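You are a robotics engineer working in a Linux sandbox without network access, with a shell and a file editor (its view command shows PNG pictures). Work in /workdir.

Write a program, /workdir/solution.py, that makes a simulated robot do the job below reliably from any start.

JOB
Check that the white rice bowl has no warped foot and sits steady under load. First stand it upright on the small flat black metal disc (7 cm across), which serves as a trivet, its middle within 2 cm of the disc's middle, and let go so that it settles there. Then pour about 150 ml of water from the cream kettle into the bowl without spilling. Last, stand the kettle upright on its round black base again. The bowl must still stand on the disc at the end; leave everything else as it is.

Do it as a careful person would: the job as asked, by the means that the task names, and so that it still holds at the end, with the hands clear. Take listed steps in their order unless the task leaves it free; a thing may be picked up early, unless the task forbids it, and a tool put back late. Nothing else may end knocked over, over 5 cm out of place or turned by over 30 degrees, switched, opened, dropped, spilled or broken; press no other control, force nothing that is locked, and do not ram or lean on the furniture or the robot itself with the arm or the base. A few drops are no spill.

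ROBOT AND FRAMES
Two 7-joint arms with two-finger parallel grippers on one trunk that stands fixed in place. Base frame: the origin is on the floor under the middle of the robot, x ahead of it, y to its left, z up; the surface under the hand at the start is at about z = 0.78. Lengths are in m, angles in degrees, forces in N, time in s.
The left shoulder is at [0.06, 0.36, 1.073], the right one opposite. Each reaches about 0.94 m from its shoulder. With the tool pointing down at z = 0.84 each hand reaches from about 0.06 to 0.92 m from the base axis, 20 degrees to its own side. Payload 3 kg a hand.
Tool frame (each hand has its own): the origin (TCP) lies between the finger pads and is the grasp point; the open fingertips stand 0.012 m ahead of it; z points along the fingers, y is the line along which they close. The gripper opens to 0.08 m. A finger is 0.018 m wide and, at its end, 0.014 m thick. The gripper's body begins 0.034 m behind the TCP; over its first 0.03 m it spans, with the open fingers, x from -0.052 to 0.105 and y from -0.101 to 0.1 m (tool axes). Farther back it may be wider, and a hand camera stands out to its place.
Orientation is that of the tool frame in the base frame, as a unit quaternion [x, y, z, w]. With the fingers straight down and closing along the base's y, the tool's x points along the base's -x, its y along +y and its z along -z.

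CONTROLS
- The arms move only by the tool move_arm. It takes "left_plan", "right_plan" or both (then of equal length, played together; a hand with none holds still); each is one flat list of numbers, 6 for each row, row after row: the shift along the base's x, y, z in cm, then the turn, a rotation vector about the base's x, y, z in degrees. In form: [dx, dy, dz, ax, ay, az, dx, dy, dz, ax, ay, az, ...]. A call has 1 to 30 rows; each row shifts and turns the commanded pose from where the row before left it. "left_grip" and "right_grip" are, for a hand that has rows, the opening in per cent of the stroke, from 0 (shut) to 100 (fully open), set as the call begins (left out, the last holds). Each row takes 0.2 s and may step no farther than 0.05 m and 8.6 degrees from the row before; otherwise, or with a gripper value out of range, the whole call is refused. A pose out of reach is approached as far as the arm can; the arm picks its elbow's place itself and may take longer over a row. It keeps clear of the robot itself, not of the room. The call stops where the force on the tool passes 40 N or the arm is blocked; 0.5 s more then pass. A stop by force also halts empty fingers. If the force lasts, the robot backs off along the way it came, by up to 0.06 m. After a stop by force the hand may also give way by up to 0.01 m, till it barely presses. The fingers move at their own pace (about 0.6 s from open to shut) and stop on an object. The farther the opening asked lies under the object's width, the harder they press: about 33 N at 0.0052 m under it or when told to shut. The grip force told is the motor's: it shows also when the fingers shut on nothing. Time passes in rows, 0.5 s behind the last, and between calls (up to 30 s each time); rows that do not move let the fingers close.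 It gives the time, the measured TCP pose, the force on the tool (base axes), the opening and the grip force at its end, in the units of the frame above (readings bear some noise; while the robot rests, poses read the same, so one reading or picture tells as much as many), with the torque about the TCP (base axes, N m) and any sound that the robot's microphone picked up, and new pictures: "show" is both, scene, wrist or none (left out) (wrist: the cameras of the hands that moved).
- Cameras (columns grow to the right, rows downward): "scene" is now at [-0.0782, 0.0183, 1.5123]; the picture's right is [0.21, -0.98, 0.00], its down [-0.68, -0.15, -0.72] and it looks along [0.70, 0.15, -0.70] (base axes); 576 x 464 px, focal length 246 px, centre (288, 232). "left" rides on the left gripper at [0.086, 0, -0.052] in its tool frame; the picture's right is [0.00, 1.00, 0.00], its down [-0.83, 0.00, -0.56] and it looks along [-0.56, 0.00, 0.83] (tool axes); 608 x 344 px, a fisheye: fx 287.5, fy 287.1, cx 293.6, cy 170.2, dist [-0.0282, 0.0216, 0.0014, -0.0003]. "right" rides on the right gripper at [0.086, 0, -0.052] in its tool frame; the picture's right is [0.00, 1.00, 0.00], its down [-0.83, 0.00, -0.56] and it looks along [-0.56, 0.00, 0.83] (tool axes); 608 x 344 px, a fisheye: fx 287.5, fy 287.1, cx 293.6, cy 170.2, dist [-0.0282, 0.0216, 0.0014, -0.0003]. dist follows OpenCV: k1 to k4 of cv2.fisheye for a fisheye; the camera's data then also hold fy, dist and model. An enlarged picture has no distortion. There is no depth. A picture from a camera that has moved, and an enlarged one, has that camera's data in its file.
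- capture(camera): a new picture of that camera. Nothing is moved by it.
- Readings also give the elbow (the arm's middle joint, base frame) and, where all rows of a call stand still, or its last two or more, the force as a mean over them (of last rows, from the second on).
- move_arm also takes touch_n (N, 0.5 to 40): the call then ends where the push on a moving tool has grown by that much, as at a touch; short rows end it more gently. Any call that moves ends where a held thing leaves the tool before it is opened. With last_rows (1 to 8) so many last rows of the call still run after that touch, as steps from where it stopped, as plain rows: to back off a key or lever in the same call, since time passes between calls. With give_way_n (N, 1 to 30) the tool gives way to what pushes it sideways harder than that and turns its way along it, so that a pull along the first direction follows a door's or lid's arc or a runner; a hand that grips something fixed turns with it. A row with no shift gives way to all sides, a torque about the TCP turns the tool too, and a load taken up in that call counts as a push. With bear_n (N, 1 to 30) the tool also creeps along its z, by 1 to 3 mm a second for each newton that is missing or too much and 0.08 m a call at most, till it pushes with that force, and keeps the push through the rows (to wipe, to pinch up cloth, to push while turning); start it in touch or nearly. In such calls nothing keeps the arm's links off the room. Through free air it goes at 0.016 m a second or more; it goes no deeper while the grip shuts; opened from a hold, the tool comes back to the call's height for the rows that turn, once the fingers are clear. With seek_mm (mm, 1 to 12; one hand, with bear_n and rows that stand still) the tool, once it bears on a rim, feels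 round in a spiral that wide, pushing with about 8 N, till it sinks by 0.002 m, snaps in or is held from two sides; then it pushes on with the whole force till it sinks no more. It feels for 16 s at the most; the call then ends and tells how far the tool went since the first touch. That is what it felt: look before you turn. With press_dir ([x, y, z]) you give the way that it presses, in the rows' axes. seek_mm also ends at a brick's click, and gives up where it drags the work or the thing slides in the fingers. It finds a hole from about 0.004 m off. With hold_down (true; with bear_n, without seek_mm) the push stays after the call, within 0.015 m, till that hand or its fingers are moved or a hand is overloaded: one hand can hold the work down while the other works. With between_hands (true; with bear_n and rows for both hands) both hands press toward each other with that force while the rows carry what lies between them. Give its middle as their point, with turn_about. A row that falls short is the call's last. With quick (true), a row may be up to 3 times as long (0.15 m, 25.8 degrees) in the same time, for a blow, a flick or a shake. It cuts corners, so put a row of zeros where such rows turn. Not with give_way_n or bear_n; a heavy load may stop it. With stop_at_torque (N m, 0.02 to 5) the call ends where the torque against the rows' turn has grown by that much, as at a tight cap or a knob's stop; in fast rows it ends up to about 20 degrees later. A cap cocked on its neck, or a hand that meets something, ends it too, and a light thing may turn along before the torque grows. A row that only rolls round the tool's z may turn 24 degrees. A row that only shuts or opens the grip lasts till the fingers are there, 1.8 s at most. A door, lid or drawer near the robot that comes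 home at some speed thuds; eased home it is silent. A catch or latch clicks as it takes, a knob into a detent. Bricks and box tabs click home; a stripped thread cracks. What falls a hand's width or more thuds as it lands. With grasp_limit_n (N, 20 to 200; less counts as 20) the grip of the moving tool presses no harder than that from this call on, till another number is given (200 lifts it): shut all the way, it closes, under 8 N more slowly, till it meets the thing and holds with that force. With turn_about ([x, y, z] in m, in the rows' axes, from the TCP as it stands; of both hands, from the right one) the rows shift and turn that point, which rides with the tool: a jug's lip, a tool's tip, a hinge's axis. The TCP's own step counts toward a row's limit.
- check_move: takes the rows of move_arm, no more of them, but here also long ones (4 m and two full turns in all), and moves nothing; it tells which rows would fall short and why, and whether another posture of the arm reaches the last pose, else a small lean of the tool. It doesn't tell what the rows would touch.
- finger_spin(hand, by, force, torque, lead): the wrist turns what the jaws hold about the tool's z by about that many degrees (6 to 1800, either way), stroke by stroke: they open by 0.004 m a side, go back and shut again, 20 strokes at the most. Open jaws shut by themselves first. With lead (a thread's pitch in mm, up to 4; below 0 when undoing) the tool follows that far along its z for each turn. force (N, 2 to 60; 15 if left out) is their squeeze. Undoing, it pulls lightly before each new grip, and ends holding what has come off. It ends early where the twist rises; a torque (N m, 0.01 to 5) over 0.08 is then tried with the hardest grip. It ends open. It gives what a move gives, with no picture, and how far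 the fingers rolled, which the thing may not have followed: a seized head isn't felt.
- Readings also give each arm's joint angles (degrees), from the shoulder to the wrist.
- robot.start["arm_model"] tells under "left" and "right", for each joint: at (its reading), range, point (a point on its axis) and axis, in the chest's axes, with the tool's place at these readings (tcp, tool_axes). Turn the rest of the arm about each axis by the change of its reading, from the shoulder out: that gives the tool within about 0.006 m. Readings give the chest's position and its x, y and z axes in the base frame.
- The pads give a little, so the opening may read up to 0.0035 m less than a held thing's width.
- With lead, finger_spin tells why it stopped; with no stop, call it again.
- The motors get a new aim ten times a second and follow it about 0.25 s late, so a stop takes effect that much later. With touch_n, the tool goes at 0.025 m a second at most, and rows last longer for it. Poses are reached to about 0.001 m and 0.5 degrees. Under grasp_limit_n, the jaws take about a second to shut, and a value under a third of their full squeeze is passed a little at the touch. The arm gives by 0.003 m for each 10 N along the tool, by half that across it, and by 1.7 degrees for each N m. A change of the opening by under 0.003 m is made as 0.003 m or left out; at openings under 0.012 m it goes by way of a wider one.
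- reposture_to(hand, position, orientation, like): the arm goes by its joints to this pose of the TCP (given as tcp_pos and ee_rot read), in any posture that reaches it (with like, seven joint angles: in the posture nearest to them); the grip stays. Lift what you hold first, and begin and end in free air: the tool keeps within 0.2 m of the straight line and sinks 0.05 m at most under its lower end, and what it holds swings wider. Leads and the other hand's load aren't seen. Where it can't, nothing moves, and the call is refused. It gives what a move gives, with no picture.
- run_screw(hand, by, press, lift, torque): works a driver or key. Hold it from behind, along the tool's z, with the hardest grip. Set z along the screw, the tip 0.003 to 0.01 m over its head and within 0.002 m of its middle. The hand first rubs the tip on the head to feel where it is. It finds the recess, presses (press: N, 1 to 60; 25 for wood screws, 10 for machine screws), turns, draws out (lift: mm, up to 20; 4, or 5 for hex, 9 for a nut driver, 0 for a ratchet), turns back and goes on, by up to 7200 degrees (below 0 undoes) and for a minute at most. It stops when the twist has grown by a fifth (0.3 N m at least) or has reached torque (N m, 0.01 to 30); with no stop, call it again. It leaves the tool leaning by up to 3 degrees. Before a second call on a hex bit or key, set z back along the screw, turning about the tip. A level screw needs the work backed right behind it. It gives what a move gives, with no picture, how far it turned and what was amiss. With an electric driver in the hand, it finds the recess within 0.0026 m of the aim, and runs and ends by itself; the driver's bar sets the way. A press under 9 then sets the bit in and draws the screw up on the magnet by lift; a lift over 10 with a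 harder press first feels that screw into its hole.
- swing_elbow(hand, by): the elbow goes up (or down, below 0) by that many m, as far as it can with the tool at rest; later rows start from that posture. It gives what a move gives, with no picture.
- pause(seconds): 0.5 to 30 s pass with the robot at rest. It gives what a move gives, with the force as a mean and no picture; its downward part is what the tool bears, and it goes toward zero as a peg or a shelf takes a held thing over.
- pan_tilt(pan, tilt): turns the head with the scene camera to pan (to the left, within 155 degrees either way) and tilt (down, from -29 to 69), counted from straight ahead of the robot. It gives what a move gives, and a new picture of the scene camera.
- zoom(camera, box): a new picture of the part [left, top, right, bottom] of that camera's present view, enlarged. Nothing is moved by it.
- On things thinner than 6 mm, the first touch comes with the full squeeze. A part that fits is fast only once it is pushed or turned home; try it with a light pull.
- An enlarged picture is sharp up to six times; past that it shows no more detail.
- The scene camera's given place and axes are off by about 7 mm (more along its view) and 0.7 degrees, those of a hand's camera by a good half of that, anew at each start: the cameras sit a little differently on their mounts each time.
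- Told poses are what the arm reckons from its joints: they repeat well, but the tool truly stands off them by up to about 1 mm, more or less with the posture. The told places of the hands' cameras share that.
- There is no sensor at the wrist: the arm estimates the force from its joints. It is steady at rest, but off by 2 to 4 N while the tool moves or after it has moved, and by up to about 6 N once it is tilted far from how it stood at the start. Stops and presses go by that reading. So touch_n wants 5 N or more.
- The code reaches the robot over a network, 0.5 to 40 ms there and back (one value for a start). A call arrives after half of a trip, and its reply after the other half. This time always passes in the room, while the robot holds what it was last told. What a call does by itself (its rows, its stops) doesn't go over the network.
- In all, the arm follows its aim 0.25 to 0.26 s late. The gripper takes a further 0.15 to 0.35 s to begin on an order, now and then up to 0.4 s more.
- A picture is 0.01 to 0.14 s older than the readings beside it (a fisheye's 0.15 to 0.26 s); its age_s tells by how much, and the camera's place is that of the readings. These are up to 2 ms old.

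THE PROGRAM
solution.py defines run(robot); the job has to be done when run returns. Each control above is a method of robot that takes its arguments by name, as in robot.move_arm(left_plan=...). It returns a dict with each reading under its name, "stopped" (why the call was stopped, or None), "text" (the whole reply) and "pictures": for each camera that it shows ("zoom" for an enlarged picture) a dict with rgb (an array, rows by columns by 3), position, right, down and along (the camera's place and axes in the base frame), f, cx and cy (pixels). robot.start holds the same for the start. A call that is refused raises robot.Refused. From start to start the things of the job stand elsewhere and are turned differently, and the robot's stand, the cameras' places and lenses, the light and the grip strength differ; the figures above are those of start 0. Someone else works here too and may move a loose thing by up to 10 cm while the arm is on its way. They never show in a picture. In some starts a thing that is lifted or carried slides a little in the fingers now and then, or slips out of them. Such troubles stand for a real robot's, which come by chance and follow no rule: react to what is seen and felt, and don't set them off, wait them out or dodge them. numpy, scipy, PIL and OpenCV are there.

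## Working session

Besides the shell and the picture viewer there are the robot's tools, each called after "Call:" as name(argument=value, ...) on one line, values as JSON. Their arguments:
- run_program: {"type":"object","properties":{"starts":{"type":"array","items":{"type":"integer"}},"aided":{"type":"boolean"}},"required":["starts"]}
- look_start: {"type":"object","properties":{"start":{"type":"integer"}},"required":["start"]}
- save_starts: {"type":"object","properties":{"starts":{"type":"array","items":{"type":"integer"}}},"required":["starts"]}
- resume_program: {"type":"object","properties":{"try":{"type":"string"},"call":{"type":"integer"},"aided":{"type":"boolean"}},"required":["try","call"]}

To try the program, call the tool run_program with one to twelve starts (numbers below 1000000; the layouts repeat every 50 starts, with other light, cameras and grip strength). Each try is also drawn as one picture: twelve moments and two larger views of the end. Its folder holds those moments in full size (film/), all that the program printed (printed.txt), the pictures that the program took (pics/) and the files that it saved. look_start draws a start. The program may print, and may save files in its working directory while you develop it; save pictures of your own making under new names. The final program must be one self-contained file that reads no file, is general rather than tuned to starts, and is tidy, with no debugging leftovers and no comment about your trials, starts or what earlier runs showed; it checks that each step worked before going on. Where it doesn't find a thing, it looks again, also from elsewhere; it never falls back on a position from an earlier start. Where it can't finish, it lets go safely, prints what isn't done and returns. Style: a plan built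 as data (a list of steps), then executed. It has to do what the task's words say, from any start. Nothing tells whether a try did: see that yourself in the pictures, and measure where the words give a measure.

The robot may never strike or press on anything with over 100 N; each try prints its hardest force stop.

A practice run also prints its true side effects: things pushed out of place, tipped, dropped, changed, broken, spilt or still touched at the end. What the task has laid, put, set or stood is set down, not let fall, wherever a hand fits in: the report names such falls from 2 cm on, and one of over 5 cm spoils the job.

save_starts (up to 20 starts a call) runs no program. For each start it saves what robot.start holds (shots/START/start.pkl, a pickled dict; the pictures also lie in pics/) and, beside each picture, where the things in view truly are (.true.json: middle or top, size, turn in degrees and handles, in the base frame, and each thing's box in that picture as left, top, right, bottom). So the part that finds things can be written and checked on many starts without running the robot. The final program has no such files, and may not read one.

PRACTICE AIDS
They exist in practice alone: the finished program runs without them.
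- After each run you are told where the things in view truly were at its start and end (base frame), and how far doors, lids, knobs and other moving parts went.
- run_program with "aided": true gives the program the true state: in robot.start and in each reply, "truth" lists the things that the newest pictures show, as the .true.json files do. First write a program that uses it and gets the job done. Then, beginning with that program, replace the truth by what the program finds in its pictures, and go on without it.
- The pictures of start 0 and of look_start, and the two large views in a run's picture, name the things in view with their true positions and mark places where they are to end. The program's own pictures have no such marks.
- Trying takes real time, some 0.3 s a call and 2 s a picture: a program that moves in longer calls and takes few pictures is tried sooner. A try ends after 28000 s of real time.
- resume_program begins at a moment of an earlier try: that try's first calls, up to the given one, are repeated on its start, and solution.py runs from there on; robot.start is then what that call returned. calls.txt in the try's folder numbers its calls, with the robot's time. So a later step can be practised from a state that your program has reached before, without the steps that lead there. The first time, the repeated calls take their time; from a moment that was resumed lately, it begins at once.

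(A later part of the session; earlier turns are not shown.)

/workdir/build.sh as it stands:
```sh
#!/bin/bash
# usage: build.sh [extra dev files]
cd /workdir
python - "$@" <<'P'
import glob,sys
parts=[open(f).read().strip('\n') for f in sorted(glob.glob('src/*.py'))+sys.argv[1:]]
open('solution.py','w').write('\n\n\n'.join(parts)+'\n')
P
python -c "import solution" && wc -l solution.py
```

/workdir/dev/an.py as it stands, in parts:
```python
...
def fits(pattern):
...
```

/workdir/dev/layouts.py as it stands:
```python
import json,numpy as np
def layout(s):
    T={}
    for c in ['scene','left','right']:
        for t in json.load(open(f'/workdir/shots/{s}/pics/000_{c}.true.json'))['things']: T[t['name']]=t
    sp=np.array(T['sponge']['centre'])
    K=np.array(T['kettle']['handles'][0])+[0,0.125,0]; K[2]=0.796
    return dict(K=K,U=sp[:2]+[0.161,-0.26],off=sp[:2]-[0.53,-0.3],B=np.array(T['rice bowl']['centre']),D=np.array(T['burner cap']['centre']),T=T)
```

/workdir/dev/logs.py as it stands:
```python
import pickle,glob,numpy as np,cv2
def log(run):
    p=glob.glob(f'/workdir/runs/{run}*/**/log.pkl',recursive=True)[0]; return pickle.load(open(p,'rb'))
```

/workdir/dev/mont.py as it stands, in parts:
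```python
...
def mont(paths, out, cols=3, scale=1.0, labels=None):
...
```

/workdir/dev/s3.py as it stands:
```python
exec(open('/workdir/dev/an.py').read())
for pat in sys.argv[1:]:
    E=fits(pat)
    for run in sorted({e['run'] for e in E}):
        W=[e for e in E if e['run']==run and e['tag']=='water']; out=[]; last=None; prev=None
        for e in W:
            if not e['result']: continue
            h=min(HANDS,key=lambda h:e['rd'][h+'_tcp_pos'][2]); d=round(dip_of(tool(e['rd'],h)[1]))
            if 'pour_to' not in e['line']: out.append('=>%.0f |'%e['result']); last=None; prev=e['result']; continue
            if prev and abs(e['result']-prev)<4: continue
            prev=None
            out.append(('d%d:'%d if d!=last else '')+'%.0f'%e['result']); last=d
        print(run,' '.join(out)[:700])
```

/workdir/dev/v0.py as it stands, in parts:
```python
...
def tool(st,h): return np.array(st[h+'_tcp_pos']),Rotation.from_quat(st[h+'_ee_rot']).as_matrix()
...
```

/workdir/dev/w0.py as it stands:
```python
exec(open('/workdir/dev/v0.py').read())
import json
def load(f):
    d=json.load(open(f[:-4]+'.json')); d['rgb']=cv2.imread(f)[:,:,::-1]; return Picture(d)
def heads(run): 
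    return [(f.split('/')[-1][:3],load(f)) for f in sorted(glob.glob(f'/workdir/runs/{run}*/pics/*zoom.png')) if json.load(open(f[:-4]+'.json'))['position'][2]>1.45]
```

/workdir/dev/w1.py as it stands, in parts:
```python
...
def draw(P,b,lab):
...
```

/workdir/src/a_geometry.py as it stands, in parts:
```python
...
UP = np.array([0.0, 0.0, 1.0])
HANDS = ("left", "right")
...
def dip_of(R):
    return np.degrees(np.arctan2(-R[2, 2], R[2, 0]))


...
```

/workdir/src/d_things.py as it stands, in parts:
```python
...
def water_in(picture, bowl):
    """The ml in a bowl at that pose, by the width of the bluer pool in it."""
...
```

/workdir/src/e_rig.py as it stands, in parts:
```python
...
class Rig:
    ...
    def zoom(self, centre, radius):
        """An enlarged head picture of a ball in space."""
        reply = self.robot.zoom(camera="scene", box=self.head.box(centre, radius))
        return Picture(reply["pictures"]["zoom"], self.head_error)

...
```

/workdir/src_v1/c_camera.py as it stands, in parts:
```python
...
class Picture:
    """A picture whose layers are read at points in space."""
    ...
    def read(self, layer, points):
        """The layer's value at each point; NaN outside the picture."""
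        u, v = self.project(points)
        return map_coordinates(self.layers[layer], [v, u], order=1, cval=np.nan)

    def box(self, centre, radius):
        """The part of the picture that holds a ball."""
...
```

```bash
cd /workdir && export OMP_NUM_THREADS=1 && python dev/s3.py 034 035 036 | cut -c1-330; cat dev/an.py | head -60; cat dev/w1.py | head -40
```

```text
034_start105 d81:54 72 81 88 97 99 d82:110 110 112 112 d83:113 118 115 d84:114 117 d85:125 138 =>128 | d83:145 142 d84:128 147 d85:145 145 d86:145 145 146 146 d87:147 133 d88:147 149 150 148 d89:134 147 149 151 d90:149 137 d91:134 151 151 d92:135 153 151 d93:152 156 157 159 159 162 =>147 |
034_start109 d82:29 d84:59 72 84 89 100 106 110 111 d85:119 120 120 d86:120 125 123 d87:133 =>144 |
034_start110 d81:24 d83:38 44 d85:55 60 d87:61 63 d88:62 67 d90:65 65 d92:68 72 d93:80 96 101 106 109 d94:112 118 123 127 131 135 =>123 | d94:138 145 145 147 146 d95:151 159 =>145 |
034_start118 d82:45 62 74 84 91 97 99 d83:108 118 118 119 118 134 =>119 | d86:135 136 137 d87:140 147 154 157 157 160 162 =>147 |
034_start121 d81:24 d83:36 47 d85:55 59 d87:63 61 d89:66 66 d90:84 85 d92:86 92 91 102 d93:106 116 119 121 125 126 127 128 d94:128 135 =>127 | d93:140 140 d94:126 d93:142 d94:145 152 156 159 163 =>151 |
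035_start111 d79:22 d82:45 64 76 83 90 97 100 108 113 118 122 126 125 132 =>146 |
035_start112 d81:48 70 80 87 91 d82:97 108 108 d83:108 110 d84:112 147 =>127 | d81:146 146 148 149 d82:151 150 d83:151 153 d84:153 152 154 155 d85:155 154 d86:155 156 d87:157 157 157 157 d88:140 158 159 159 d89:159 159 d90:159 160 d91:159 160 d92:146 146 146 d93:145 161 =>151 |
035_start114 d85:49 68 81 86 92 101 104 d86:109 106 108 111 d87:112 114 d88:119 123 121 d89:122 127 128 130 145 =>147 |
035_start115 d96:27 d98:65 85 100 113 120 128 =>135 | d97:152 155 155 157 155 d98:159 161 164 =>148 |
035_start116 d85:45 d87:62 68 d89:84 90 103 109 112 110 d90:119 125 126 129 134 =>150 |
035_start117 d68:25 d70:30 34 d72:48 57 d74:49 49 d76:49 48 d78:59 63 d80:72 d79:83 d81:91 111 124 =>117 | d80:129 131 d81:133 142 145 151 153 158 159 161 =>149 |
035_start119 d96:29 d99:69 89 105 115 120 124 128 130 129 133 137 =>152 |
035_start120 d93:66 86 103 113 120 127 =>152 |
035_start122 d84:22 d86:25 29 d88:31 37 d91:36 42 d93:51 57 d94:70 80 d96:98 110 122 131 =>153 |
035_start123 d84:22 d86:26 31 d89:39 37 d91:40 39 d93:48 55 d95:60 74 d96:84 98 113 119 119 128 126 131 129 d97:140 =>150 |
035_start124 d80:26 d82:54 77 87 99 107 115 120 124 125 125 d83:132 =>147 |
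036_start127 d81:37 d83:54 67 76 78 d84:84 85 d85:85 90 d86:90 92 d87:91 92 d88:92 92 d89:94 92 d90:93 120 121 122 122 d91:123 123 d92:123 127 128 131 132 132 134 =>123 | d92:139 144 145 148 151 152 d93:152 159 161 =>147 |
036_start128 d81:28 d83:52 64 74 79 d85:81 85 d86:88 87 d87:87 84 d88:85 89 d89:90 90 d90:94 107 119 120 121 121 d91:122 122 122 111 d92:111 123 123 d93:125 131 132 140 =>141 |
036_start129 d84:24 d86:30 39 d88:43 44 d90:49 57 d92:67 68 d94:71 76 d95:83 94 103 109 114 119 122 125 127 131 134 =>121 | d95:137 138 d96:138 145 149 154 155 155 157 157 161 =>146 |
036_start130 d90:38 d92:63 84 93 103 112 113 120 123 125 122 d93:127 144 =>153 |
036_start131 d85:37 d87:57 68 d89:79 93 104 107 109 d90:125 =>145 |
036_start132 d81:26 d83:36 49 d85:59 60 d87:67 68 d89:69 70 d90:88 90 d91:90 92 d92:92 94 d93:98 108 111 d94:118 124 133 =>124 | d93:138 139 139 d94:143 146 150 151 153 154 154 d95:156 160 164 =>153 |
036_start134 d78:20 d81:21 d80:23 d83:43 51 d85:62 68 d86:71 77 d88:81 85 d89:88 95 d90:98 107 115 119 122 124 125 125 d91:126 d90:130 138 =>126 | d90:143 141 d91:143 144 d92:152 d91:156 161 =>150 |
036_start135 d84:16 d86:21 22 d89:24 24 d91:24 25 d94:32 40 d96:54 71 d97:81 96 110 122 126 127 133 =>152 |
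036_start136 d93:38 d95:78 104 121 =>148 |
036_start138 d85:32 d87:46 d88:62 d89:71 80 d90:86 102 109 116 120 120 d91:129 =>152 |
036_start139 d80:45 d82:57 64 d84:72 76 d85:82 84 d86:85 87 d88:87 89 d89:90 91 92 108 109 d90:122 120 123 123 d91:125 125 d92:127 127 d93:129 133 =>124 | d81:140 125 d83:125 d87:124 d90:124 d91:124 123 d92:143 150 150 149 d93:152 157 156 157 156 158 d94:164 =>168 |
exec(open('/workdir/dev/v0.py').read())
import os
MODELS=lambda t:globals()[t+'_model']
class Lazy(Picture):
    def __init__(s,data,eye,axes): s.data,s.eye,s.axes=data,eye,axes
    def __getattr__(s,n):
        if n!='layers': raise AttributeError(n)
        s.layers=Picture(s.data).layers; return s.layers
def fits(pattern):
    out=[]
    for d in sorted(glob.glob(f'/workdir/runs/{pattern}*')):
        name=os.path.basename(d)
        try: G=log(name)
        except Exception: continue
        cache={}
        for i,e in enumerate(G['log']):
            if 'axes' not in e: continue
            k=id(e['pic'])
            if k not in cache:
                P=Lazy(e['pic'],e['eye'],e['axes']); cache[k]=P
            e['P']=cache[k]; e['run']=name; e['i']=i; e['hand']=e['pic'].get('model')=='fisheye'; T=e['T']; out.append(e)
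            if e['tag']=='water' or not T: continue
            p,R,e['q']=e['result']; n={'bowl':'rice bowl','disc':'burner cap','base':'kettle base','kettle':'kettle'}[e['tag']]
            if n not in T: e['err']=np.full(3,np.nan); e['tilt']=-1; continue
            t=T[n]; c=np.array(t['centre']); e['tilt']=t['tilt']; e['true']=c
            if e['tag']=='bowl': e['err']=p+R@(0.0315*UP)-c
            elif e['tag']=='kettle': e['err']=p+R@BAR-np.array(t['handles'][0]); e['dyaw']=wrap(bearing(R[:,0])-t['yaw']-180); e['true']=np.array(t['handles'][0])-0.125*heading(t['yaw'])-0.113*UP
            else: e['err']=(p-c)*(1,1,0)
    return out
def show(e): return '%s %2d %-24s %-6s %s n%d q%.2f err %-16s tilt %4.1f/%d%s'%(e['run'][:3]+e['run'][9:].rjust(4),e['i'],e['line'][-24:],e['tag'],'H' if e['hand'] else 'z',np.count_nonzero(e['spans']),e['q'],' '.join('%4.0f'%x for x in e['err']*1000),tilt(e['result'][1]),e['tilt'],' yaw %.1f'%e['dyaw'] if 'dyaw' in e else '')
def sheet(E,cols=4,w=460,h=300,crop=False):
    mont([fitsq(overlay(e['P'],MODELS(e['tag']),*e['result'][:2],2,crop),w,h) for e in E],'/tmp/m.png',cols,labels=['%s %d %.2f'%(e['run'][9:],e['i'],e['q']) for e in E])
exec(open('/workdir/dev/w0.py').read())
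exec(open('/workdir/dev/an.py').read())
_s=search; LAST={}
def search(*a,**k):
    r=_s(*a,**k); LAST['r']=r; return r
def draw(P,b,lab):
    w=water_in(P,b); (r,dx,dy),q=LAST['r']; axis=b[1][:,2]; rim=b[0]+BOWL_HEIGHT*axis
    c=rim+0.035*(axis-UP)+np.array([dx,dy,0])-np.interp(r,*POOL[:2])*axis
    u,v=P.project(b[0]+0.05*UP); h=0.075*P.data['f']/np.linalg.norm(b[0]-P.eye); s=300/h
    M=np.array([[s,0,300-s*u],[0,s,300-s*v]]); im=cv2.warpAffine(np.ascontiguousarray(np.asarray(P.data['rgb'])[:,:,::-1]),M,(600,600),flags=cv2.INTER_CUBIC)
    for pts,col in ((c+ring(r,0,50),(0,0,255)),(b[0]+ring(0.0652,0.062,50)@b[1].T,(0,200,0))):
        for a,bb in zip(*P.project(pts)): cv2.circle(im,(int(round(s*(a-u)+300)),int(round(s*(bb-v)+300))),1,col,-1)
    return im,'%s %.0f r%.1f d%.1f,%.1f q%.2f'%(lab,w,r*1000,dx*1000,dy*1000,q)
```

```bash
cd /workdir && export OMP_NUM_THREADS=1 && cat dev/w0.py; cat dev/v0.py; cat > /tmp/w.py <<'P'
exec(open('/workdir/dev/w1.py').read())
E=[e for e in fits('037_start113') if e['tag']=='water']
L=[draw(e['P'],e['guess'],str(e['call'])) for e in [E[-8],E[-5],E[-3],E[-2],E[-1]]]
E=[e for e in fits('037_start133') if e['tag']=='water']
L+=[draw(e['P'],e['guess'],str(e['call'])) for e in [E[-1]]]
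mont([l[0] for l in L],'/tmp/m.png',3,labels=[l[1] for l in L])
P
python /tmp/w.py
```

```text
exec(open('/workdir/dev/v0.py').read())
import json
def load(f):
    d=json.load(open(f[:-4]+'.json')); d['rgb']=cv2.imread(f)[:,:,::-1]; return Picture(d)
def heads(run): 
    return [(f.split('/')[-1][:3],load(f)) for f in sorted(glob.glob(f'/workdir/runs/{run}*/pics/*zoom.png')) if json.load(open(f[:-4]+'.json'))['position'][2]>1.45]
import sys,pickle,glob,time; sys.path.insert(0,'/workdir/dev')
exec('\n\n'.join(open(f).read() for f in sorted(glob.glob('/workdir/src/*.py'))))
from layouts import layout
from mont import mont
from logs import log
np.set_printoptions(precision=4,suppress=True,linewidth=200)
def start(s): return pickle.load(open(f'/workdir/shots/{s}/start.pkl','rb'))
def tool(st,h): return np.array(st[h+'_tcp_pos']),Rotation.from_quat(st[h+'_ee_rot']).as_matrix()
def overlay(pic,model,p,R,scale=2,crop=True):
    im=cv2.resize(np.asarray(pic.data['rgb'])[:,:,::-1],None,fx=scale,fy=scale,interpolation=cv2.INTER_CUBIC); U=[]
    for (pts,n),layer,step in model((pic.eye-p)@R):
        u,v=pic.project(p+pts@R.T)
        for a,b in zip(u,v):
            c=(int(round((a+.5)*scale*16-8)),int(round((b+.5)*scale*16-8))); cv2.circle(im,c,16,(0,0,255) if layer=='bright' else (0,200,0),-1,cv2.LINE_AA,4); U.append((a,b))
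    if crop:
        U=np.array(U)*scale; lo=np.maximum(U.min(0)-15,0).astype(int); hi=(U.max(0)+15).astype(int); im=im[lo[1]:hi[1],lo[0]:hi[0]]
    return im
ALL=list(range(40))+list(range(51,90,2))
def entries(run):
    G=log(run); st=G['start']; M={h:mount_error(Picture(st['pictures'][h]),tool(st,h)) for h in HANDS}
    for e in G['log']:
        e['run']=run; e['hand']=None; sh=0
        if e['pic'].get('model')=='fisheye':
            e['hand']=h=min(HANDS,key=lambda h:np.linalg.norm(np.subtract(e['rd'][h+'_tcp_pos'],e['pic']['position']))); e['tool']=tool(e['rd'],h); sh=e['tool'][1]@M[h]
        e['P']=Picture(e['pic'],sh); T=e['T']; k=T['kettle']
        e['K']=at_height(np.array(k['handles'][0])-0.125*heading(k['yaw']),SEAT); e['spout']=wrap(k['yaw']+180)
        e['B']=np.array(T['rice bowl']['centre']); e['D']=at_height(T['burner cap']['centre'],TABLE)
    return G['log']
def fitsq(im,w=460,h=340):
    s=min(w/im.shape[1],h/im.shape[0]); return cv2.resize(im,None,fx=s,fy=s,interpolation=cv2.INTER_AREA)
```

View /tmp/m.png

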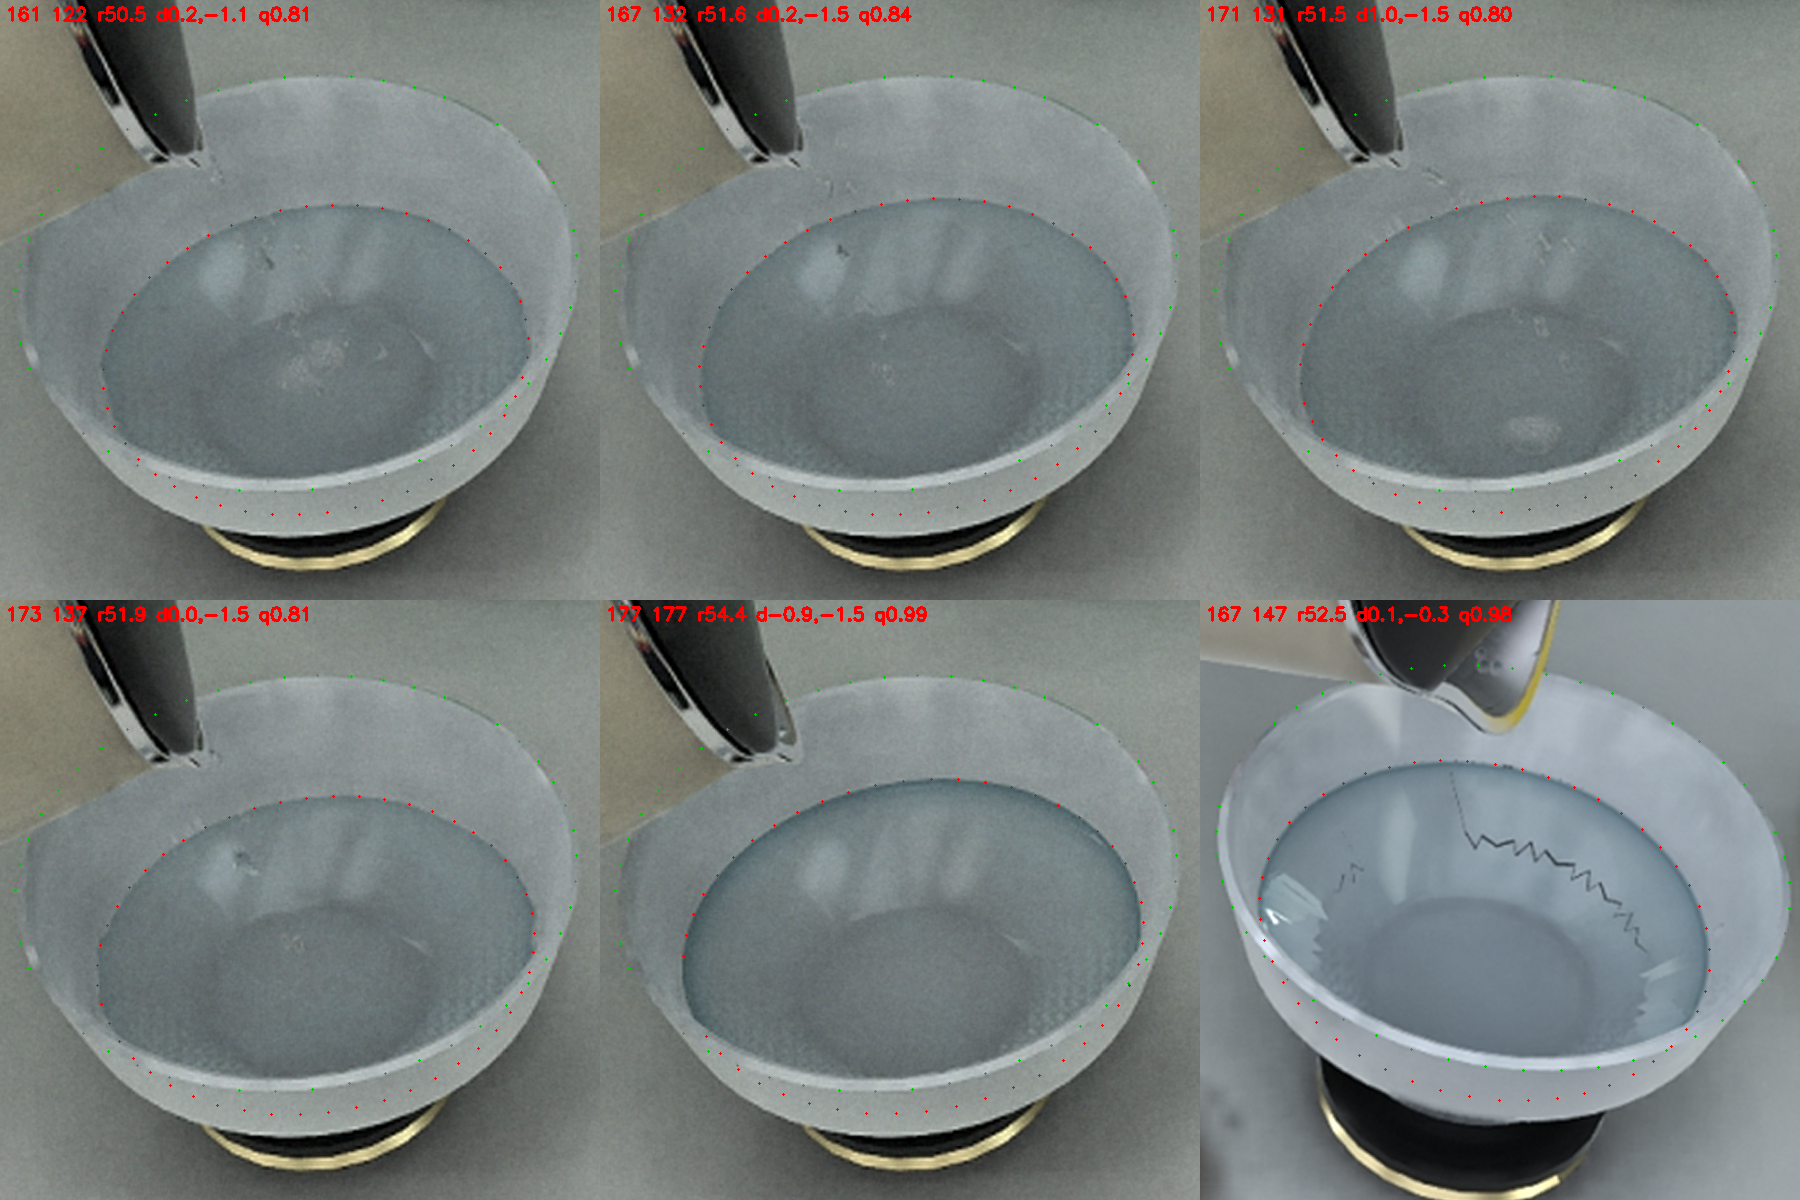

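```bash
cd /workdir && export OMP_NUM_THREADS=1 && cat > /tmp/w.py <<'P'
exec(open('/workdir/dev/an.py').read())
for pat in sys.argv[1:]:
  for e in fits(pat):
    if e['tag']=='water' or 'carry' in e['line'] or 'lift_kettle' in e['line'] or 'lower_kettle' in e['line']:
        h=min(HANDS,key=lambda h:e['rd'][h+'_tcp_pos'][2])
        print(e['call'],e['line'][-22:],e['rd']['t'],'%.1f'%dip_of(tool(e['rd'],h)[1]),e['T']['kettle']['tilt'],e['rd'][h+'_ft_force'],e['rd'][h+'_wrist_torque'],'%.0f'%e['result'] if e['tag']=='water' else '')
P
python /tmp/w.py 037_start113
```

```text
91 _kettle/look_at_kettle 225.2 -0.0 0 [1.9, 3.2, -2.5] [0.02, -0.24, -0.38] 
93 _kettle/look_at_kettle 228.1 -0.1 0 [1.6, 3.4, -5.9] [-0.2, -0.45, -0.51] 
93 lift_kettle 228.1 -0.1 0 [1.6, 3.4, -5.9] [-0.2, -0.45, -0.51] 
98 ft_kettle/look_at_load 245.7 -7.6 1 [3.5, 5.4, -18.1] [0.87, 0.25, -0.71] 
98 ft_kettle/look_at_load 245.7 -7.6 1 [3.5, 5.4, -18.1] [0.87, 0.25, -0.71] 
98 ft_kettle/look_at_load 245.7 -7.6 1 [3.5, 5.4, -18.1] [0.87, 0.25, -0.71] 
102 ry_kettle/look_at_load 257.8 18.9 28 [0.2, 3.4, -17.8] [0.48, -0.09, 0.11] 
102 ry_kettle/look_at_load 257.8 18.9 28 [0.2, 3.4, -17.8] [0.48, -0.09, 0.11] 
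102 ry_kettle/look_at_load 257.8 18.9 28 [0.2, 3.4, -17.8] [0.48, -0.09, 0.11] 
103 carry_kettle/tip 262.7 34.9 44 [3.3, 1.0, -15.1] [0.55, 0.16, -0.2] 
104 carry_kettle/tip 264.8 45.6 54 [3.0, 1.1, -15.2] [0.12, 0.23, -0.23] 
105 carry_kettle 264.8 45.6 54 [3.0, 1.1, -15.2] [0.12, 0.23, -0.23] 
107 pour/pour_to/gauge 266.5 48.4 57 [2.0, 1.8, -14.8] [0.13, 0.23, -0.22] 0
109 pour/pour_to/gauge 268.0 51.2 60 [1.2, 3.0, -15.1] [-0.02, 0.12, -0.24] 0
111 pour/pour_to/gauge 269.6 54.1 63 [0.4, 3.4, -13.7] [-0.03, 0.04, -0.2] 0
113 pour/pour_to/gauge 271.1 56.8 65 [-0.6, 2.9, -15.7] [-0.14, -0.1, -0.11] 0
115 pour/pour_to/gauge 272.7 60.1 67 [0.0, 1.8, -14.7] [-0.08, -0.02, -0.09] 0
117 pour/pour_to/gauge 274.2 63.0 66 [-0.9, 1.8, -14.7] [-0.03, -0.15, 0.0] 0
119 pour/pour_to/gauge 275.8 65.9 66 [1.3, 2.2, -16.0] [-0.1, 0.03, -0.01] 0
121 pour/pour_to/gauge 277.4 69.0 66 [1.3, -0.6, -15.0] [0.19, 0.02, -0.05] 0
123 pour/pour_to/gauge 278.9 71.8 68 [2.0, -0.2, -16.1] [0.08, 0.15, 0.03] 0
125 pour/pour_to/gauge 280.5 74.8 71 [0.7, 0.7, -16.3] [-0.04, -0.06, -0.05] 0
127 pour/pour_to/gauge 282.0 77.7 74 [1.6, 0.4, -16.0] [-0.01, 0.15, -0.06] 0
129 pour/pour_to/gauge 283.6 80.8 76 [0.5, 0.6, -14.1] [-0.1, 0.06, 0.02] 0
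131 pour/pour_to/gauge 285.1 83.5 76 [-0.1, 1.7, -13.2] [-0.18, -0.06, 0.05] 32
133 pour/pour_to/gauge 286.5 85.9 75 [-0.5, -0.5, -13.7] [0.15, -0.14, 0.0] 42
135 pour/pour_to/gauge 288.0 86.0 76 [-0.6, -0.4, -13.5] [0.14, -0.14, -0.03] 49
137 pour/pour_to/gauge 289.0 87.8 75 [-1.3, 0.9, -14.8] [-0.05, -0.21, -0.05] 50
139 pour/pour_to/gauge 290.5 87.8 75 [-1.3, 0.9, -14.8] [-0.05, -0.21, -0.05] 52
141 pour/pour_to/gauge 291.5 89.8 76 [0.7, -0.4, -13.3] [0.12, -0.06, -0.04] 56
143 pour/pour_to/gauge 293.0 89.8 76 [0.5, -0.4, -13.1] [0.14, -0.08, -0.05] 57
145 pour/pour_to/gauge 294.0 91.6 76 [-0.1, -0.4, -8.2] [0.1, -0.13, -0.14] 60
147 pour/pour_to/gauge 295.4 91.6 76 [-0.1, -0.4, -8.1] [0.1, -0.13, -0.14] 65
149 pour/pour_to/gauge 296.4 92.9 78 [-0.4, -0.6, -8.8] [0.14, -0.15, 0.0] 72
151 pour/pour_to/gauge 297.8 92.9 78 [-0.4, -0.7, -8.7] [0.15, -0.15, 0.0] 78
153 pour/pour_to/gauge 298.7 94.5 79 [0.0, -0.6, -14.3] [0.13, -0.05, 0.0] 86
155 pour/pour_to/gauge 300.1 94.3 79 [0.1, -0.8, -14.1] [0.15, -0.03, 0.01] 105
157 pour/pour_to/gauge 301.2 94.3 79 [0.0, -0.8, -14.0] [0.14, -0.04, 0.01] 110
159 pour/pour_to/gauge 302.3 94.3 79 [0.0, -0.8, -13.9] [0.14, -0.04, 0.01] 114
161 pour/pour_to/gauge 303.4 94.3 79 [0.1, -0.8, -13.9] [0.15, -0.04, 0.01] 122
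163 pour/pour_to/gauge 304.5 94.3 79 [0.1, -0.8, -13.9] [0.15, -0.03, 0.02] 123
165 pour/pour_to/gauge 305.6 94.3 79 [0.1, -0.8, -13.9] [0.14, -0.03, 0.01] 125
167 pour/pour_to/gauge 306.8 94.3 79 [0.1, -0.8, -13.8] [0.14, -0.03, 0.01] 131
169 pour/pour_to/gauge 307.9 94.3 79 [0.1, -0.8, -13.7] [0.15, -0.04, 0.02] 132
171 pour/pour_to/gauge 309.0 94.3 79 [0.1, -0.8, -13.7] [0.15, -0.04, 0.01] 132
173 pour/pour_to/gauge 310.1 94.3 79 [0.1, -0.9, -13.8] [0.15, -0.03, 0.02] 137
177 pour/gauge 314.3 77.8 74 [0.9, -1.0, -14.2] [0.05, -0.03, -0.01] 176
182 er_kettle/look_at_load 327.9 0.6 10 [4.3, 4.4, -15.2] [0.83, 0.19, -0.62] 
182 er_kettle/look_at_load 327.9 0.6 10 [4.3, 4.4, -15.2] [0.83, 0.19, -0.62] 
182 er_kettle/look_at_load 327.9 0.6 10 [4.3, 4.4, -15.2] [0.83, 0.19, -0.62] 
184 er_kettle/look_at_load 333.4 -8.9 0 [2.7, 3.6, -17.5] [0.76, 0.05, -0.46] 
184 er_kettle/look_at_load 333.4 -8.9 0 [2.7, 3.6, -17.5] [0.76, 0.05, -0.46] 
184 er_kettle/look_at_load 333.4 -8.9 0 [2.7, 3.6, -17.5] [0.76, 0.05, -0.46] 
```

```bash
cd /workdir && grep -il "weigh" dev/*.py runs/*/printed.txt | head -20; ls -lt dev | head -50; ls runs | head -80 | tr '\n' ' '
```

```text
dev/cam.py
dev/e9.py
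dev/x1.py
runs/017_start3/printed.txt
runs/018_start54/printed.txt
total 200
-rw-r--r-- 1 agent agent 1601 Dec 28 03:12 unused.py
-rw-r--r-- 1 agent agent 3422 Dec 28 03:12 shim.py
-rw-r--r-- 1 agent agent 1464 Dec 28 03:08 k2.py
-rw-r--r-- 1 agent agent  936 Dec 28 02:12 k1.py
-rw-r--r-- 1 agent agent  699 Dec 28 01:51 s3.py
-rw-r--r-- 1 agent agent 1166 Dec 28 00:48 plan4.py
-rw-r--r-- 1 agent agent 1122 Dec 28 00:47 h1.py
-rw-r--r-- 1 agent agent 1510 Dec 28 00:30 x6.py
-rw-r--r-- 1 agent agent 2027 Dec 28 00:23 an.py
-rw-r--r-- 1 agent agent 1429 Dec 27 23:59 plan5.py
-rw-r--r-- 1 agent agent  568 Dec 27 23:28 x5.py
-rw-r--r-- 1 agent agent 1642 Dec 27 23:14 s2.py
-rw-r--r-- 1 agent agent 1402 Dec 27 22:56 x4.py
-rw-r--r-- 1 agent agent  821 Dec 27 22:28 rep.py
-rw-r--r-- 1 agent agent 2267 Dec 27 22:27 plan3.py
-rw-r--r-- 1 agent agent  877 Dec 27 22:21 w1.py
-rw-r--r-- 1 agent agent  123 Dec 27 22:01 x3.py
-rw-r--r-- 1 agent agent  811 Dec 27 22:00 sv.py
-rw-r--r-- 1 agent agent 1377 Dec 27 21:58 bf.py
-rw-r--r-- 1 agent agent  386 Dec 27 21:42 ed.py
-rw-r--r-- 1 agent agent   22 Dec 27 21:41 x2.py
-rw-r--r-- 1 agent agent  339 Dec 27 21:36 w0.py
-rw-r--r-- 1 agent agent  947 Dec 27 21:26 v2.py
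-rw-r--r-- 1 agent agent 1444 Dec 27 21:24 shape.py
-rw-r--r-- 1 agent agent 1932 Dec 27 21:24 v0.py
-rw-r--r-- 1 agent agent  938 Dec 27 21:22 v1.py
-rw-r--r-- 1 agent agent 1778 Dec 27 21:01 x1.py
-rw-r--r-- 1 agent agent  153 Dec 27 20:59 logs.py
-rw-r--r-- 1 agent agent 1531 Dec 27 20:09 e9.py
-rw-r--r-- 1 agent agent 2031 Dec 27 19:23 plan2.py
-rw-r--r-- 1 agent agent 1390 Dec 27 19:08 e8.py
drwxr-xr-x 2 agent agent 4096 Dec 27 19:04 __pycache__
-rw-r--r-- 1 agent agent 4085 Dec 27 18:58 proto.py
-rw-r--r-- 1 agent agent 1693 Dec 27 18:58 e7.py
-rw-r--r-- 1 agent agent 5168 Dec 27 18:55 e6.py
-rw-r--r-- 1 agent agent 2220 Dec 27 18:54 plan1.py
-rw-r--r-- 1 agent agent 1344 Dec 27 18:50 e5.py
-rw-r--r-- 1 agent agent 5551 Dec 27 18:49 kin.py
-rw-r--r-- 1 agent agent  981 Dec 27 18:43 e4.py
-rw-r--r-- 1 agent agent 6040 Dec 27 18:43 lib.py
-rw-r--r-- 1 agent agent  443 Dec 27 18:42 layouts.py
-rw-r--r-- 1 agent agent  984 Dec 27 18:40 e3.py
-rw-r--r-- 1 agent agent  905 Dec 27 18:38 e2.py
-rw-r--r-- 1 agent agent  764 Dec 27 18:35 e1.py
-rw-r--r-- 1 agent agent 2110 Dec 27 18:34 cam.py
-rw-r--r-- 1 agent agent  846 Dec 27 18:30 mont.py
-rw-r--r-- 1 agent agent  763 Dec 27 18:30 summ.py
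003_start0 004_start0 005_start0 006_start0 006_start3 007_start0 007_start3 008_start25 009_start3 010_start3 011_start3 012_start3 013_start3 014_start3 015_start3 016_start3 017_start3 018_start50 018_start54 019_start54 020_start54 022_start101 022_start107 022_start109 022_start114 022_start115 022_start119 022_start121 022_start138 023_start103 024_start133 025_start126 026_start121 026_start125 026_start126 026_start133 027_start126 027_start133 028_start100 028_start101 028_start102 028_start104 028_start105 028_start106 028_start107 028_start108 029_start105 030_start105 030_start109 030_start113 030_start121 030_start125 030_start137 031_start121 032_start121 033_start105 033_start109 033_start121 033_start126 034_start105 034_start109 034_start110 034_start118 034_start121 035_start111 035_start112 035_start114 035_start115 035_start116 035_start117 035_start119 035_start120 035_start122 035_start123 035_start124 036_start127 036_start128 036_start129 036_start130 036_start131 
```

```bash
cd /workdir && cat dev/x1.py; cat runs/017_start3/printed.txt | head -70; cat runs/018_start54/printed.txt | head -70
```

```text
RESUMED='/workdir/runs/018_start54/log.pkl'
HOOK_HEIGHT=0.105
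POURING_LIP=np.array([0.098,0,0.182])
def state(rig,h,tag):
    record('inhand',rig.look(h)); k=SPY.T['kettle']; p,R=rig.pose(h); x=rig.readings
    print(tag,'t',x['t'],'dip %.1f'%np.degrees(np.arctan2(-R[2,2],R[2,0])),'tilt',k['tilt'],k['foot_top_z'],'bar',((np.array(k['handles'][0])-p)@R*1000).round(),'op',x[h+'_opening'],x[h+'_gripper_force'],'F',x[h+'_ft_force'],'My %.2f'%(np.array(x[h+'_wrist_torque'])@R[:,1]),flush=True)
def _run(robot):
    rig=Rig(robot); h='right'; rig.turn_head(5,45)
    K,sp=true_kettle(); B=true_bowl()
    hook=hook_pose(K,sp)
    rig.move(h,backed(hook,0.075)); rig.move(h,hook,step=0.01,touch_n=7)
    rig.grip(h,0,grasp_limit_n=20,give_way_n=6); rig.grip(h,0,grasp_limit_n=200); state(rig,h,'shut')
    p=rig.pose(h)[0]
    for d in(-4,-7,-10):
        rig.move(h,(p,tool_axes(sp,d)),turn=1.5); state(rig,h,'pitch')
    up=rig.pose(h)
    rig.move(h,raised(up,0.025),step=0.005); state(rig,h,'lift')
    rig.move(h,raised(hook,0.06),backed(raised(hook,0.1),0.04),(np.array([0.45,-0.07,1.19]),tool_axes(-44,30)),step=0.02,turn=3); state(rig,h,'wait')
    rig.move(h,*[pour_pose(B,-50,d) for d in(40,55)],step=0.02,turn=3); state(rig,h,'over')
    for d in(62,68,72,75,77,79,81):
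        rig.move(h,pour_pose(B,-50,d),step=0.01,turn=1.5); a=rig.weigh(h,0.5); a=rig.weigh(h,0.5); b=rig.weigh(h,2); state(rig,h,'flow %d'%((a-b)*102))
        if a-b>0.12: break
    record('z',rig.zoom(B+0.1*UP,0.2))
    rig.move(h,*[pour_pose(B,-50,d) for d in(55,40)],(np.array([0.45,-0.07,1.19]),tool_axes(-44,30)),step=0.02,turn=3); state(rig,h,'wait')
    record('z',rig.zoom(B+0.04*UP,0.1))
    rig.move(h,backed(raised(hook,0.1),0.04),raised(up,0.025),step=0.02,turn=3); state(rig,h,'back')
weigh [-15.53, -13.93, -14.05, -13.58, -12.66, -14.55] [-1.1, 0.83, -14.55]
80.0 [-33.  -6.  -6.  -5.  -4.  -4.  -1.   0.] 11.1
81.0 [-21. -14. -12. -11.  -8.  -6.  -2.   0.] 11.2
82.0 [-56. -15.  -8.  -6.  -4.  -1.  -2.   0.] 11.1
83.0 [-65. -16. -10.  -9.  -7.  -4.  -3.   0.] 11.2
84.0 [-45. -27. -20. -18. -14.  -9.  -5.   0.] 11.1
85.0 [242.  -4. -19. -13.  -8.  -5.  -2.   0.] 11.2
86.0 [-26.  -8.  -7.  -5.  -2.  -1.   1.   0.] 11.1
87.0 [-17.  -3.  -1.   0.   0.   0.   0.   0.] 11.1
weigh [-11.8, -13.71, -11.53, -12.12] [-0.47, 1.64, -12.12]
MOVED mug [0.713, 0.146, 0.828] [0.846, 0.021, 0.828] call 6 t 15.5 [0.39 0.88]
MOVED mug [0.846, 0.021, 0.828] [0.849, 0.145, 0.828] call 6 t 15.5 [0.4  0.96]
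MOVED mug [0.849, 0.145, 0.828] [0.851, -0.105, 0.828] call 6 t 15.5 [0.42 0.81]
MOVED mug [0.851, -0.105, 0.828] [0.713, 0.146, 0.828] call 7 t 16.8 [0.26 0.9 ]
MOVED mug [0.713, 0.146, 0.828] [0.846, 0.021, 0.828] call 7 t 16.8 [0.37 0.88]
MOVED mug [0.846, 0.021, 0.828] [0.849, 0.145, 0.828] call 7 t 16.8 [0.38 0.96]
MOVED mug [0.849, 0.145, 0.828] [0.851, -0.105, 0.828] call 7 t 16.8 [0.4  0.81]
MOVED mug [0.851, -0.105, 0.828] [0.713, 0.146, 0.828] call 8 t 17.8 [0.26 0.9 ]
MOVED mug [0.713, 0.146, 0.828] [0.846, 0.021, 0.828] call 8 t 17.8 [0.36 0.88]
MOVED mug [0.846, 0.021, 0.828] [0.849, 0.145, 0.828] call 8 t 17.8 [0.38 0.96]
MOVED mug [0.849, 0.145, 0.828] [0.851, -0.105, 0.828] call 8 t 17.8 [0.4  0.81]
MOVED mug [0.851, -0.105, 0.828] [0.713, 0.146, 0.828] call 9 t 17.8 [0.26 0.9 ]
MOVED mug [0.713, 0.146, 0.828] [0.846, 0.021, 0.828] call 9 t 17.8 [0.36 0.88]
MOVED mug [0.846, 0.021, 0.828] [0.849, 0.145, 0.828] call 9 t 17.8 [0.38 0.96]
MOVED mug [0.849, 0.145, 0.828] [0.851, -0.105, 0.828] call 9 t 17.8 [0.4  0.81]
MOVED mug [0.851, -0.105, 0.828] [0.713, 0.146, 0.828] call 10 t 19.0 [0.23 0.9 ]
MOVED mug [0.713, 0.146, 0.828] [0.846, 0.021, 0.828] call 10 t 19.0 [0.34 0.88]
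MOVED mug [0.846, 0.021, 0.828] [0.849, 0.145, 0.828] call 10 t 19.0 [0.35 0.96]
MOVED mug [0.849, 0.145, 0.828] [0.851, -0.105, 0.828] call 10 t 19.0 [0.38 0.81]
MOVED mug [0.851, -0.105, 0.828] [0.713, 0.146, 0.828] call 11 t 20.0 [0.23 0.9 ]
MOVED mug [0.713, 0.146, 0.828] [0.846, 0.021, 0.828] call 11 t 20.0 [0.34 0.88]
MOVED mug [0.846, 0.021, 0.828] [0.849, 0.145, 0.828] call 11 t 20.0 [0.35 0.96]
MOVED mug [0.849, 0.145, 0.828] [0.851, -0.105, 0.828] call 11 t 20.0 [0.38 0.81]
MOVED mug [0.851, -0.105, 0.828] [0.713, 0.146, 0.828] call 12 t 20.0 [0.23 0.9 ]
MOVED mug [0.713, 0.146, 0.828] [0.846, 0.021, 0.828] call 12 t 20.0 [0.34 0.88]
MOVED mug [0.846, 0.021, 0.828] [0.849, 0.145, 0.828] call 12 t 20.0 [0.35 0.96]
MOVED mug [0.849, 0.145, 0.828] [0.851, -0.105, 0.828] call 12 t 20.0 [0.38 0.81]
MOVED mug [0.851, -0.105, 0.828] [0.713, 0.146, 0.828] call 13 t 22.4 [0.21 0.9 ]
MOVED mug [0.713, 0.146, 0.828] [0.846, 0.021, 0.828] call 13 t 22.4 [0.33 0.88]
MOVED mug [0.846, 0.021, 0.828] [0.849, 0.145, 0.828] call 13 t 22.4 [0.34 0.96]
MOVED mug [0.849, 0.145, 0.828] [0.851, -0.105, 0.828] call 13 t 22.4 [0.37 0.81]
MOVED mug [0.851, -0.105, 0.828] [0.713, 0.146, 0.828] call 14 t 25.3 [0.21 0.9 ]
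MOVED mug [0.713, 0.146, 0.828] [0.846, 0.021, 0.828] call 14 t 25.3 [0.33 0.88]
MOVED mug [0.846, 0.021, 0.828] [0.849, 0.145, 0.828] call 14 t 25.3 [0.34 0.96]
MOVED mug [0.849, 0.145, 0.828] [0.851, -0.105, 0.828] call 14 t 25.3 [0.37 0.81]
MOVED mug [0.851, -0.105, 0.828] [0.713, 0.146, 0.828] call 15 t 26.4 [0.21 0.9 ]
MOVED mug [0.713, 0.146, 0.828] [0.846, 0.021, 0.828] call 15 t 26.4 [0.33 0.88]
MOVED mug [0.846, 0.021, 0.828] [0.849, 0.145, 0.828] call 15 t 26.4 [0.34 0.96]
MOVED mug [0.849, 0.145, 0.828] [0.851, -0.105, 0.828] call 15 t 26.4 [0.38 0.81]
bowl down True 0.017
bowl off by 0.0041
MOVED mug [0.851, -0.105, 0.828] [0.846, 0.021, 0.828] call 36 t 67.0 [0.85 0.42]
MOVED mug [0.846, 0.021, 0.828] [0.851, -0.105, 0.828] call 37 t 68.1 [0.94 0.33]
MOVED mug [0.851, -0.105, 0.828] [0.846, 0.021, 0.828] call 37 t 68.1 [0.85 0.42]
MOVED mug [0.846, 0.021, 0.828] [0.851, -0.105, 0.828] call 38 t 68.1 [0.94 0.33]
MOVED mug [0.851, -0.105, 0.828] [0.846, 0.021, 0.828] call 38 t 68.1 [0.85 0.42]
MOVED mug [0.846, 0.021, 0.828] [0.851, -0.105, 0.828] call 39 t 70.6 [0.94 0.3 ]
MOVED mug [0.851, -0.105, 0.828] [0.846, 0.021, 0.828] call 39 t 70.6 [0.85 0.4 ]
MOVED mug [0.846, 0.021, 0.828] [0.851, -0.105, 0.828] call 40 t 73.3 [0.94 0.3 ]
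MOVED mug [0.851, -0.105, 0.828] [0.846, 0.021, 0.828] call 40 t 73.3 [0.85 0.4 ]
MOVED mug [0.846, 0.021, 0.828] [0.851, -0.105, 0.828] call 41 t 76.2 [0.94 0.3 ]
MOVED mug [0.851, -0.105, 0.828] [0.846, 0.021, 0.828] call 41 t 76.2 [0.85 0.4 ]
MOVED mug [0.846, 0.021, 0.828] [0.851, -0.105, 0.828] call 42 t 79.0 [0.94 0.3 ]
MOVED mug [0.851, -0.105, 0.828] [0.846, 0.021, 0.828] call 42 t 79.0 [0.85 0.4 ]
MOVED mug [0.846, 0.021, 0.828] [0.851, -0.105, 0.828] call 43 t 80.9 [0.94 0.41]
MOVED mug [0.851, -0.105, 0.828] [0.846, 0.021, 0.828] call 50 t 95.2 [0.85 0.42]
MOVED mug [0.846, 0.021, 0.828] [0.851, -0.105, 0.828] call 51 t 96.2 [0.94 0.33]
MOVED mug [0.851, -0.105, 0.828] [0.846, 0.021, 0.828] call 51 t 96.2 [0.85 0.42]
MOVED mug [0.846, 0.021, 0.828] [0.851, -0.105, 0.828] call 52 t 96.2 [0.94 0.33]
MOVED mug [0.851, -0.105, 0.828] [0.846, 0.021, 0.828] call 52 t 96.2 [0.85 0.42]
MOVED mug [0.846, 0.021, 0.828] [0.851, -0.105, 0.828] call 53 t 98.8 [0.94 0.3 ]
MOVED mug [0.851, -0.105, 0.828] [0.846, 0.021, 0.828] call 53 t 98.8 [0.85 0.4 ]
MOVED mug [0.846, 0.021, 0.828] [0.851, -0.105, 0.828] call 54 t 101.5 [0.94 0.3 ]
MOVED mug [0.851, -0.105, 0.828] [0.846, 0.021, 0.828] call 54 t 101.5 [0.85 0.4 ]
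MOVED mug [0.846, 0.021, 0.828] [0.851, -0.105, 0.828] call 55 t 104.4 [0.94 0.3 ]
MOVED mug [0.851, -0.105, 0.828] [0.846, 0.021, 0.828] call 55 t 104.4 [0.85 0.41]
MOVED mug [0.846, 0.021, 0.828] [0.851, -0.105, 0.828] call 56 t 107.2 [0.94 0.3 ]
MOVED mug [0.851, -0.105, 0.828] [0.846, 0.021, 0.828] call 56 t 107.2 [0.85 0.41]
MOVED mug [0.846, 0.021, 0.828] [0.851, -0.105, 0.828] call 57 t 109.2 [0.94 0.42]
MOVED mug [0.851, -0.105, 0.828] [0.846, 0.021, 0.828] call 64 t 122.7 [0.85 0.43]
```

```bash
cd /workdir && sed -n 165,180p runs/037_start113/calls.txt | cut -c1-420; cat dev/x6.py dev/x5.py
```

```text
165 305.7 s zoom
166 306.8 s pause
167 306.8 s zoom
168 307.9 s pause
169 307.9 s zoom
170 309.0 s pause
171 309.0 s zoom
172 310.1 s pause
173 310.1 s zoom
174 312.3 s move_arm
175 313.4 s pause
176 314.3 s move_arm
177 314.6 s zoom
178 319.6 s move_arm
179 319.6 s zoom
180 326.2 s move_arm
def run(robot):
    rig=Rig.__new__(Rig); rig.robot=robot; rig.readings=robot.start; h='right'
    def state():
        rig.play(h,np.zeros((2,6)),show='wrist'); T={t['name']:t for t in rig.readings['truth']}; k=T['kettle']
        return at_height(np.array(k['handles'][0])-0.125*heading(k['yaw']),SEAT),wrap(k['yaw']+180),k['tilt']
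    def trial(name,by,dip=81,off=(0,0,0),turn=4,lift=0,centre=False,yaw=-28):
        foot,sp,_=state()
        arc=[knob_pose(foot+np.array(off)/1000,sp+by*s,yaw+by*(s-0.5),dip) for s in np.linspace(0,1,4)]
        rig.move(h,raised(rig.pose(h),0.008),backed(arc[0],0.012)); rig.move(h,arc[0],step=0.01)
        if centre: rig.grip(h,0,give_way_n=centre)
        o=rig.grip(h,0); f0=np.array(rig.readings[h+'_ft_force']); t0=rig.readings[h+'_wrist_torque'][2]; d=rig.pose(h)[0]-arc[0][0]
        if not centre: d=0*d
        rig.move(h,*[(p+d+lift/1000*UP,R) for p,R in arc[0 if lift else 1:]],turn=turn)
        f=np.array(rig.readings[h+'_ft_force']); t=rig.readings[h+'_wrist_torque'][2]-t0; tl=state()[2]
        rig.grip(h,60); f2,sp2,_=state()
        print('%s at %.0f: %.0f fz %.0f t%s'%(name,sp,wrap(sp2-sp),f[2],tl),end=' | ' if by<0 else '\n')
    for k in [dict(lift=3),dict(lift=3,dip=65),dict(dip=65),dict(lift=3,off=(3,-3,0)),dict(lift=3,dip=65,off=(3,-3,0)),dict(dip=65,off=(3,-3,0)),dict(lift=6,off=(3,-3,0)),dict(lift=6,dip=65,off=(-3,3,0)),dict(lift=3,dip=55,off=(3,-3,0)),dict(lift=3,turn=8,off=(3,-3,0))]:
        trial(str(k),-37,**k); trial('',37,**k)
def run(robot):
    rig=Rig.__new__(Rig); rig.robot=robot; rig.readings=robot.start; h='right'
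    print(robot.start['right_joint angles'],robot.start['right_elbow'],rig.pose(h)[0])
    p=rig.pose(h); poses=[backed(p,0.05),raised(backed(p,0.12),0.06),home_pose(h)]
    rows=rows_through((p,*poses),0.03,6); print(len(rows))
    print(robot.check_move(right_plan=np.ravel(rows[:30]).tolist())['text'])
    r=robot.move_arm(right_plan=np.ravel(rows[:30]).tolist())
    print([l for l in r['text'].split('\n') if not l.startswith(('left','chest','head'))], r['stopped'])
```

```bash
cd /workdir && export OMP_NUM_THREADS=1 && cat > dev/mkx.py <<'P'
# usage: mkx.py run  -> prints literals for a resumed pour experiment
exec(open('/workdir/dev/an.py').read())
e=[e for e in fits(sys.argv[1]) if e['tag']=='water'][-1]
h=min(HANDS,key=lambda h:e['rd'][h+'_tcp_pos'][2])
print('XH=%r; XB=(np.array(%r),np.array(%r)); XEYE=np.array(%r)'%(h,e['guess'][0].tolist(),e['guess'][1].tolist(),(e['eye']-np.array(e['pic']['position'])).tolist()))
P
python dev/mkx.py 037_start113 > dev/x7.py; cat >> dev/x7.py <<'P'
def run(robot):
    r=robot.capture(camera='scene'); head=Picture(r['pictures']['scene'],XEYE)
    for i in range(14):
        r=robot.pause(seconds=1 if i<8 else 3)
        z=robot.zoom(camera='scene',box=head.box(XB[0]+0.04*UP,0.1))
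        print(r['t'],r[XH+'_ft_force'][2],round(water_in(Picture(z['pictures']['zoom'],XEYE),XB)),end=' | ')
P
./build.sh dev/x7.py
```

```text
1283 solution.py
```

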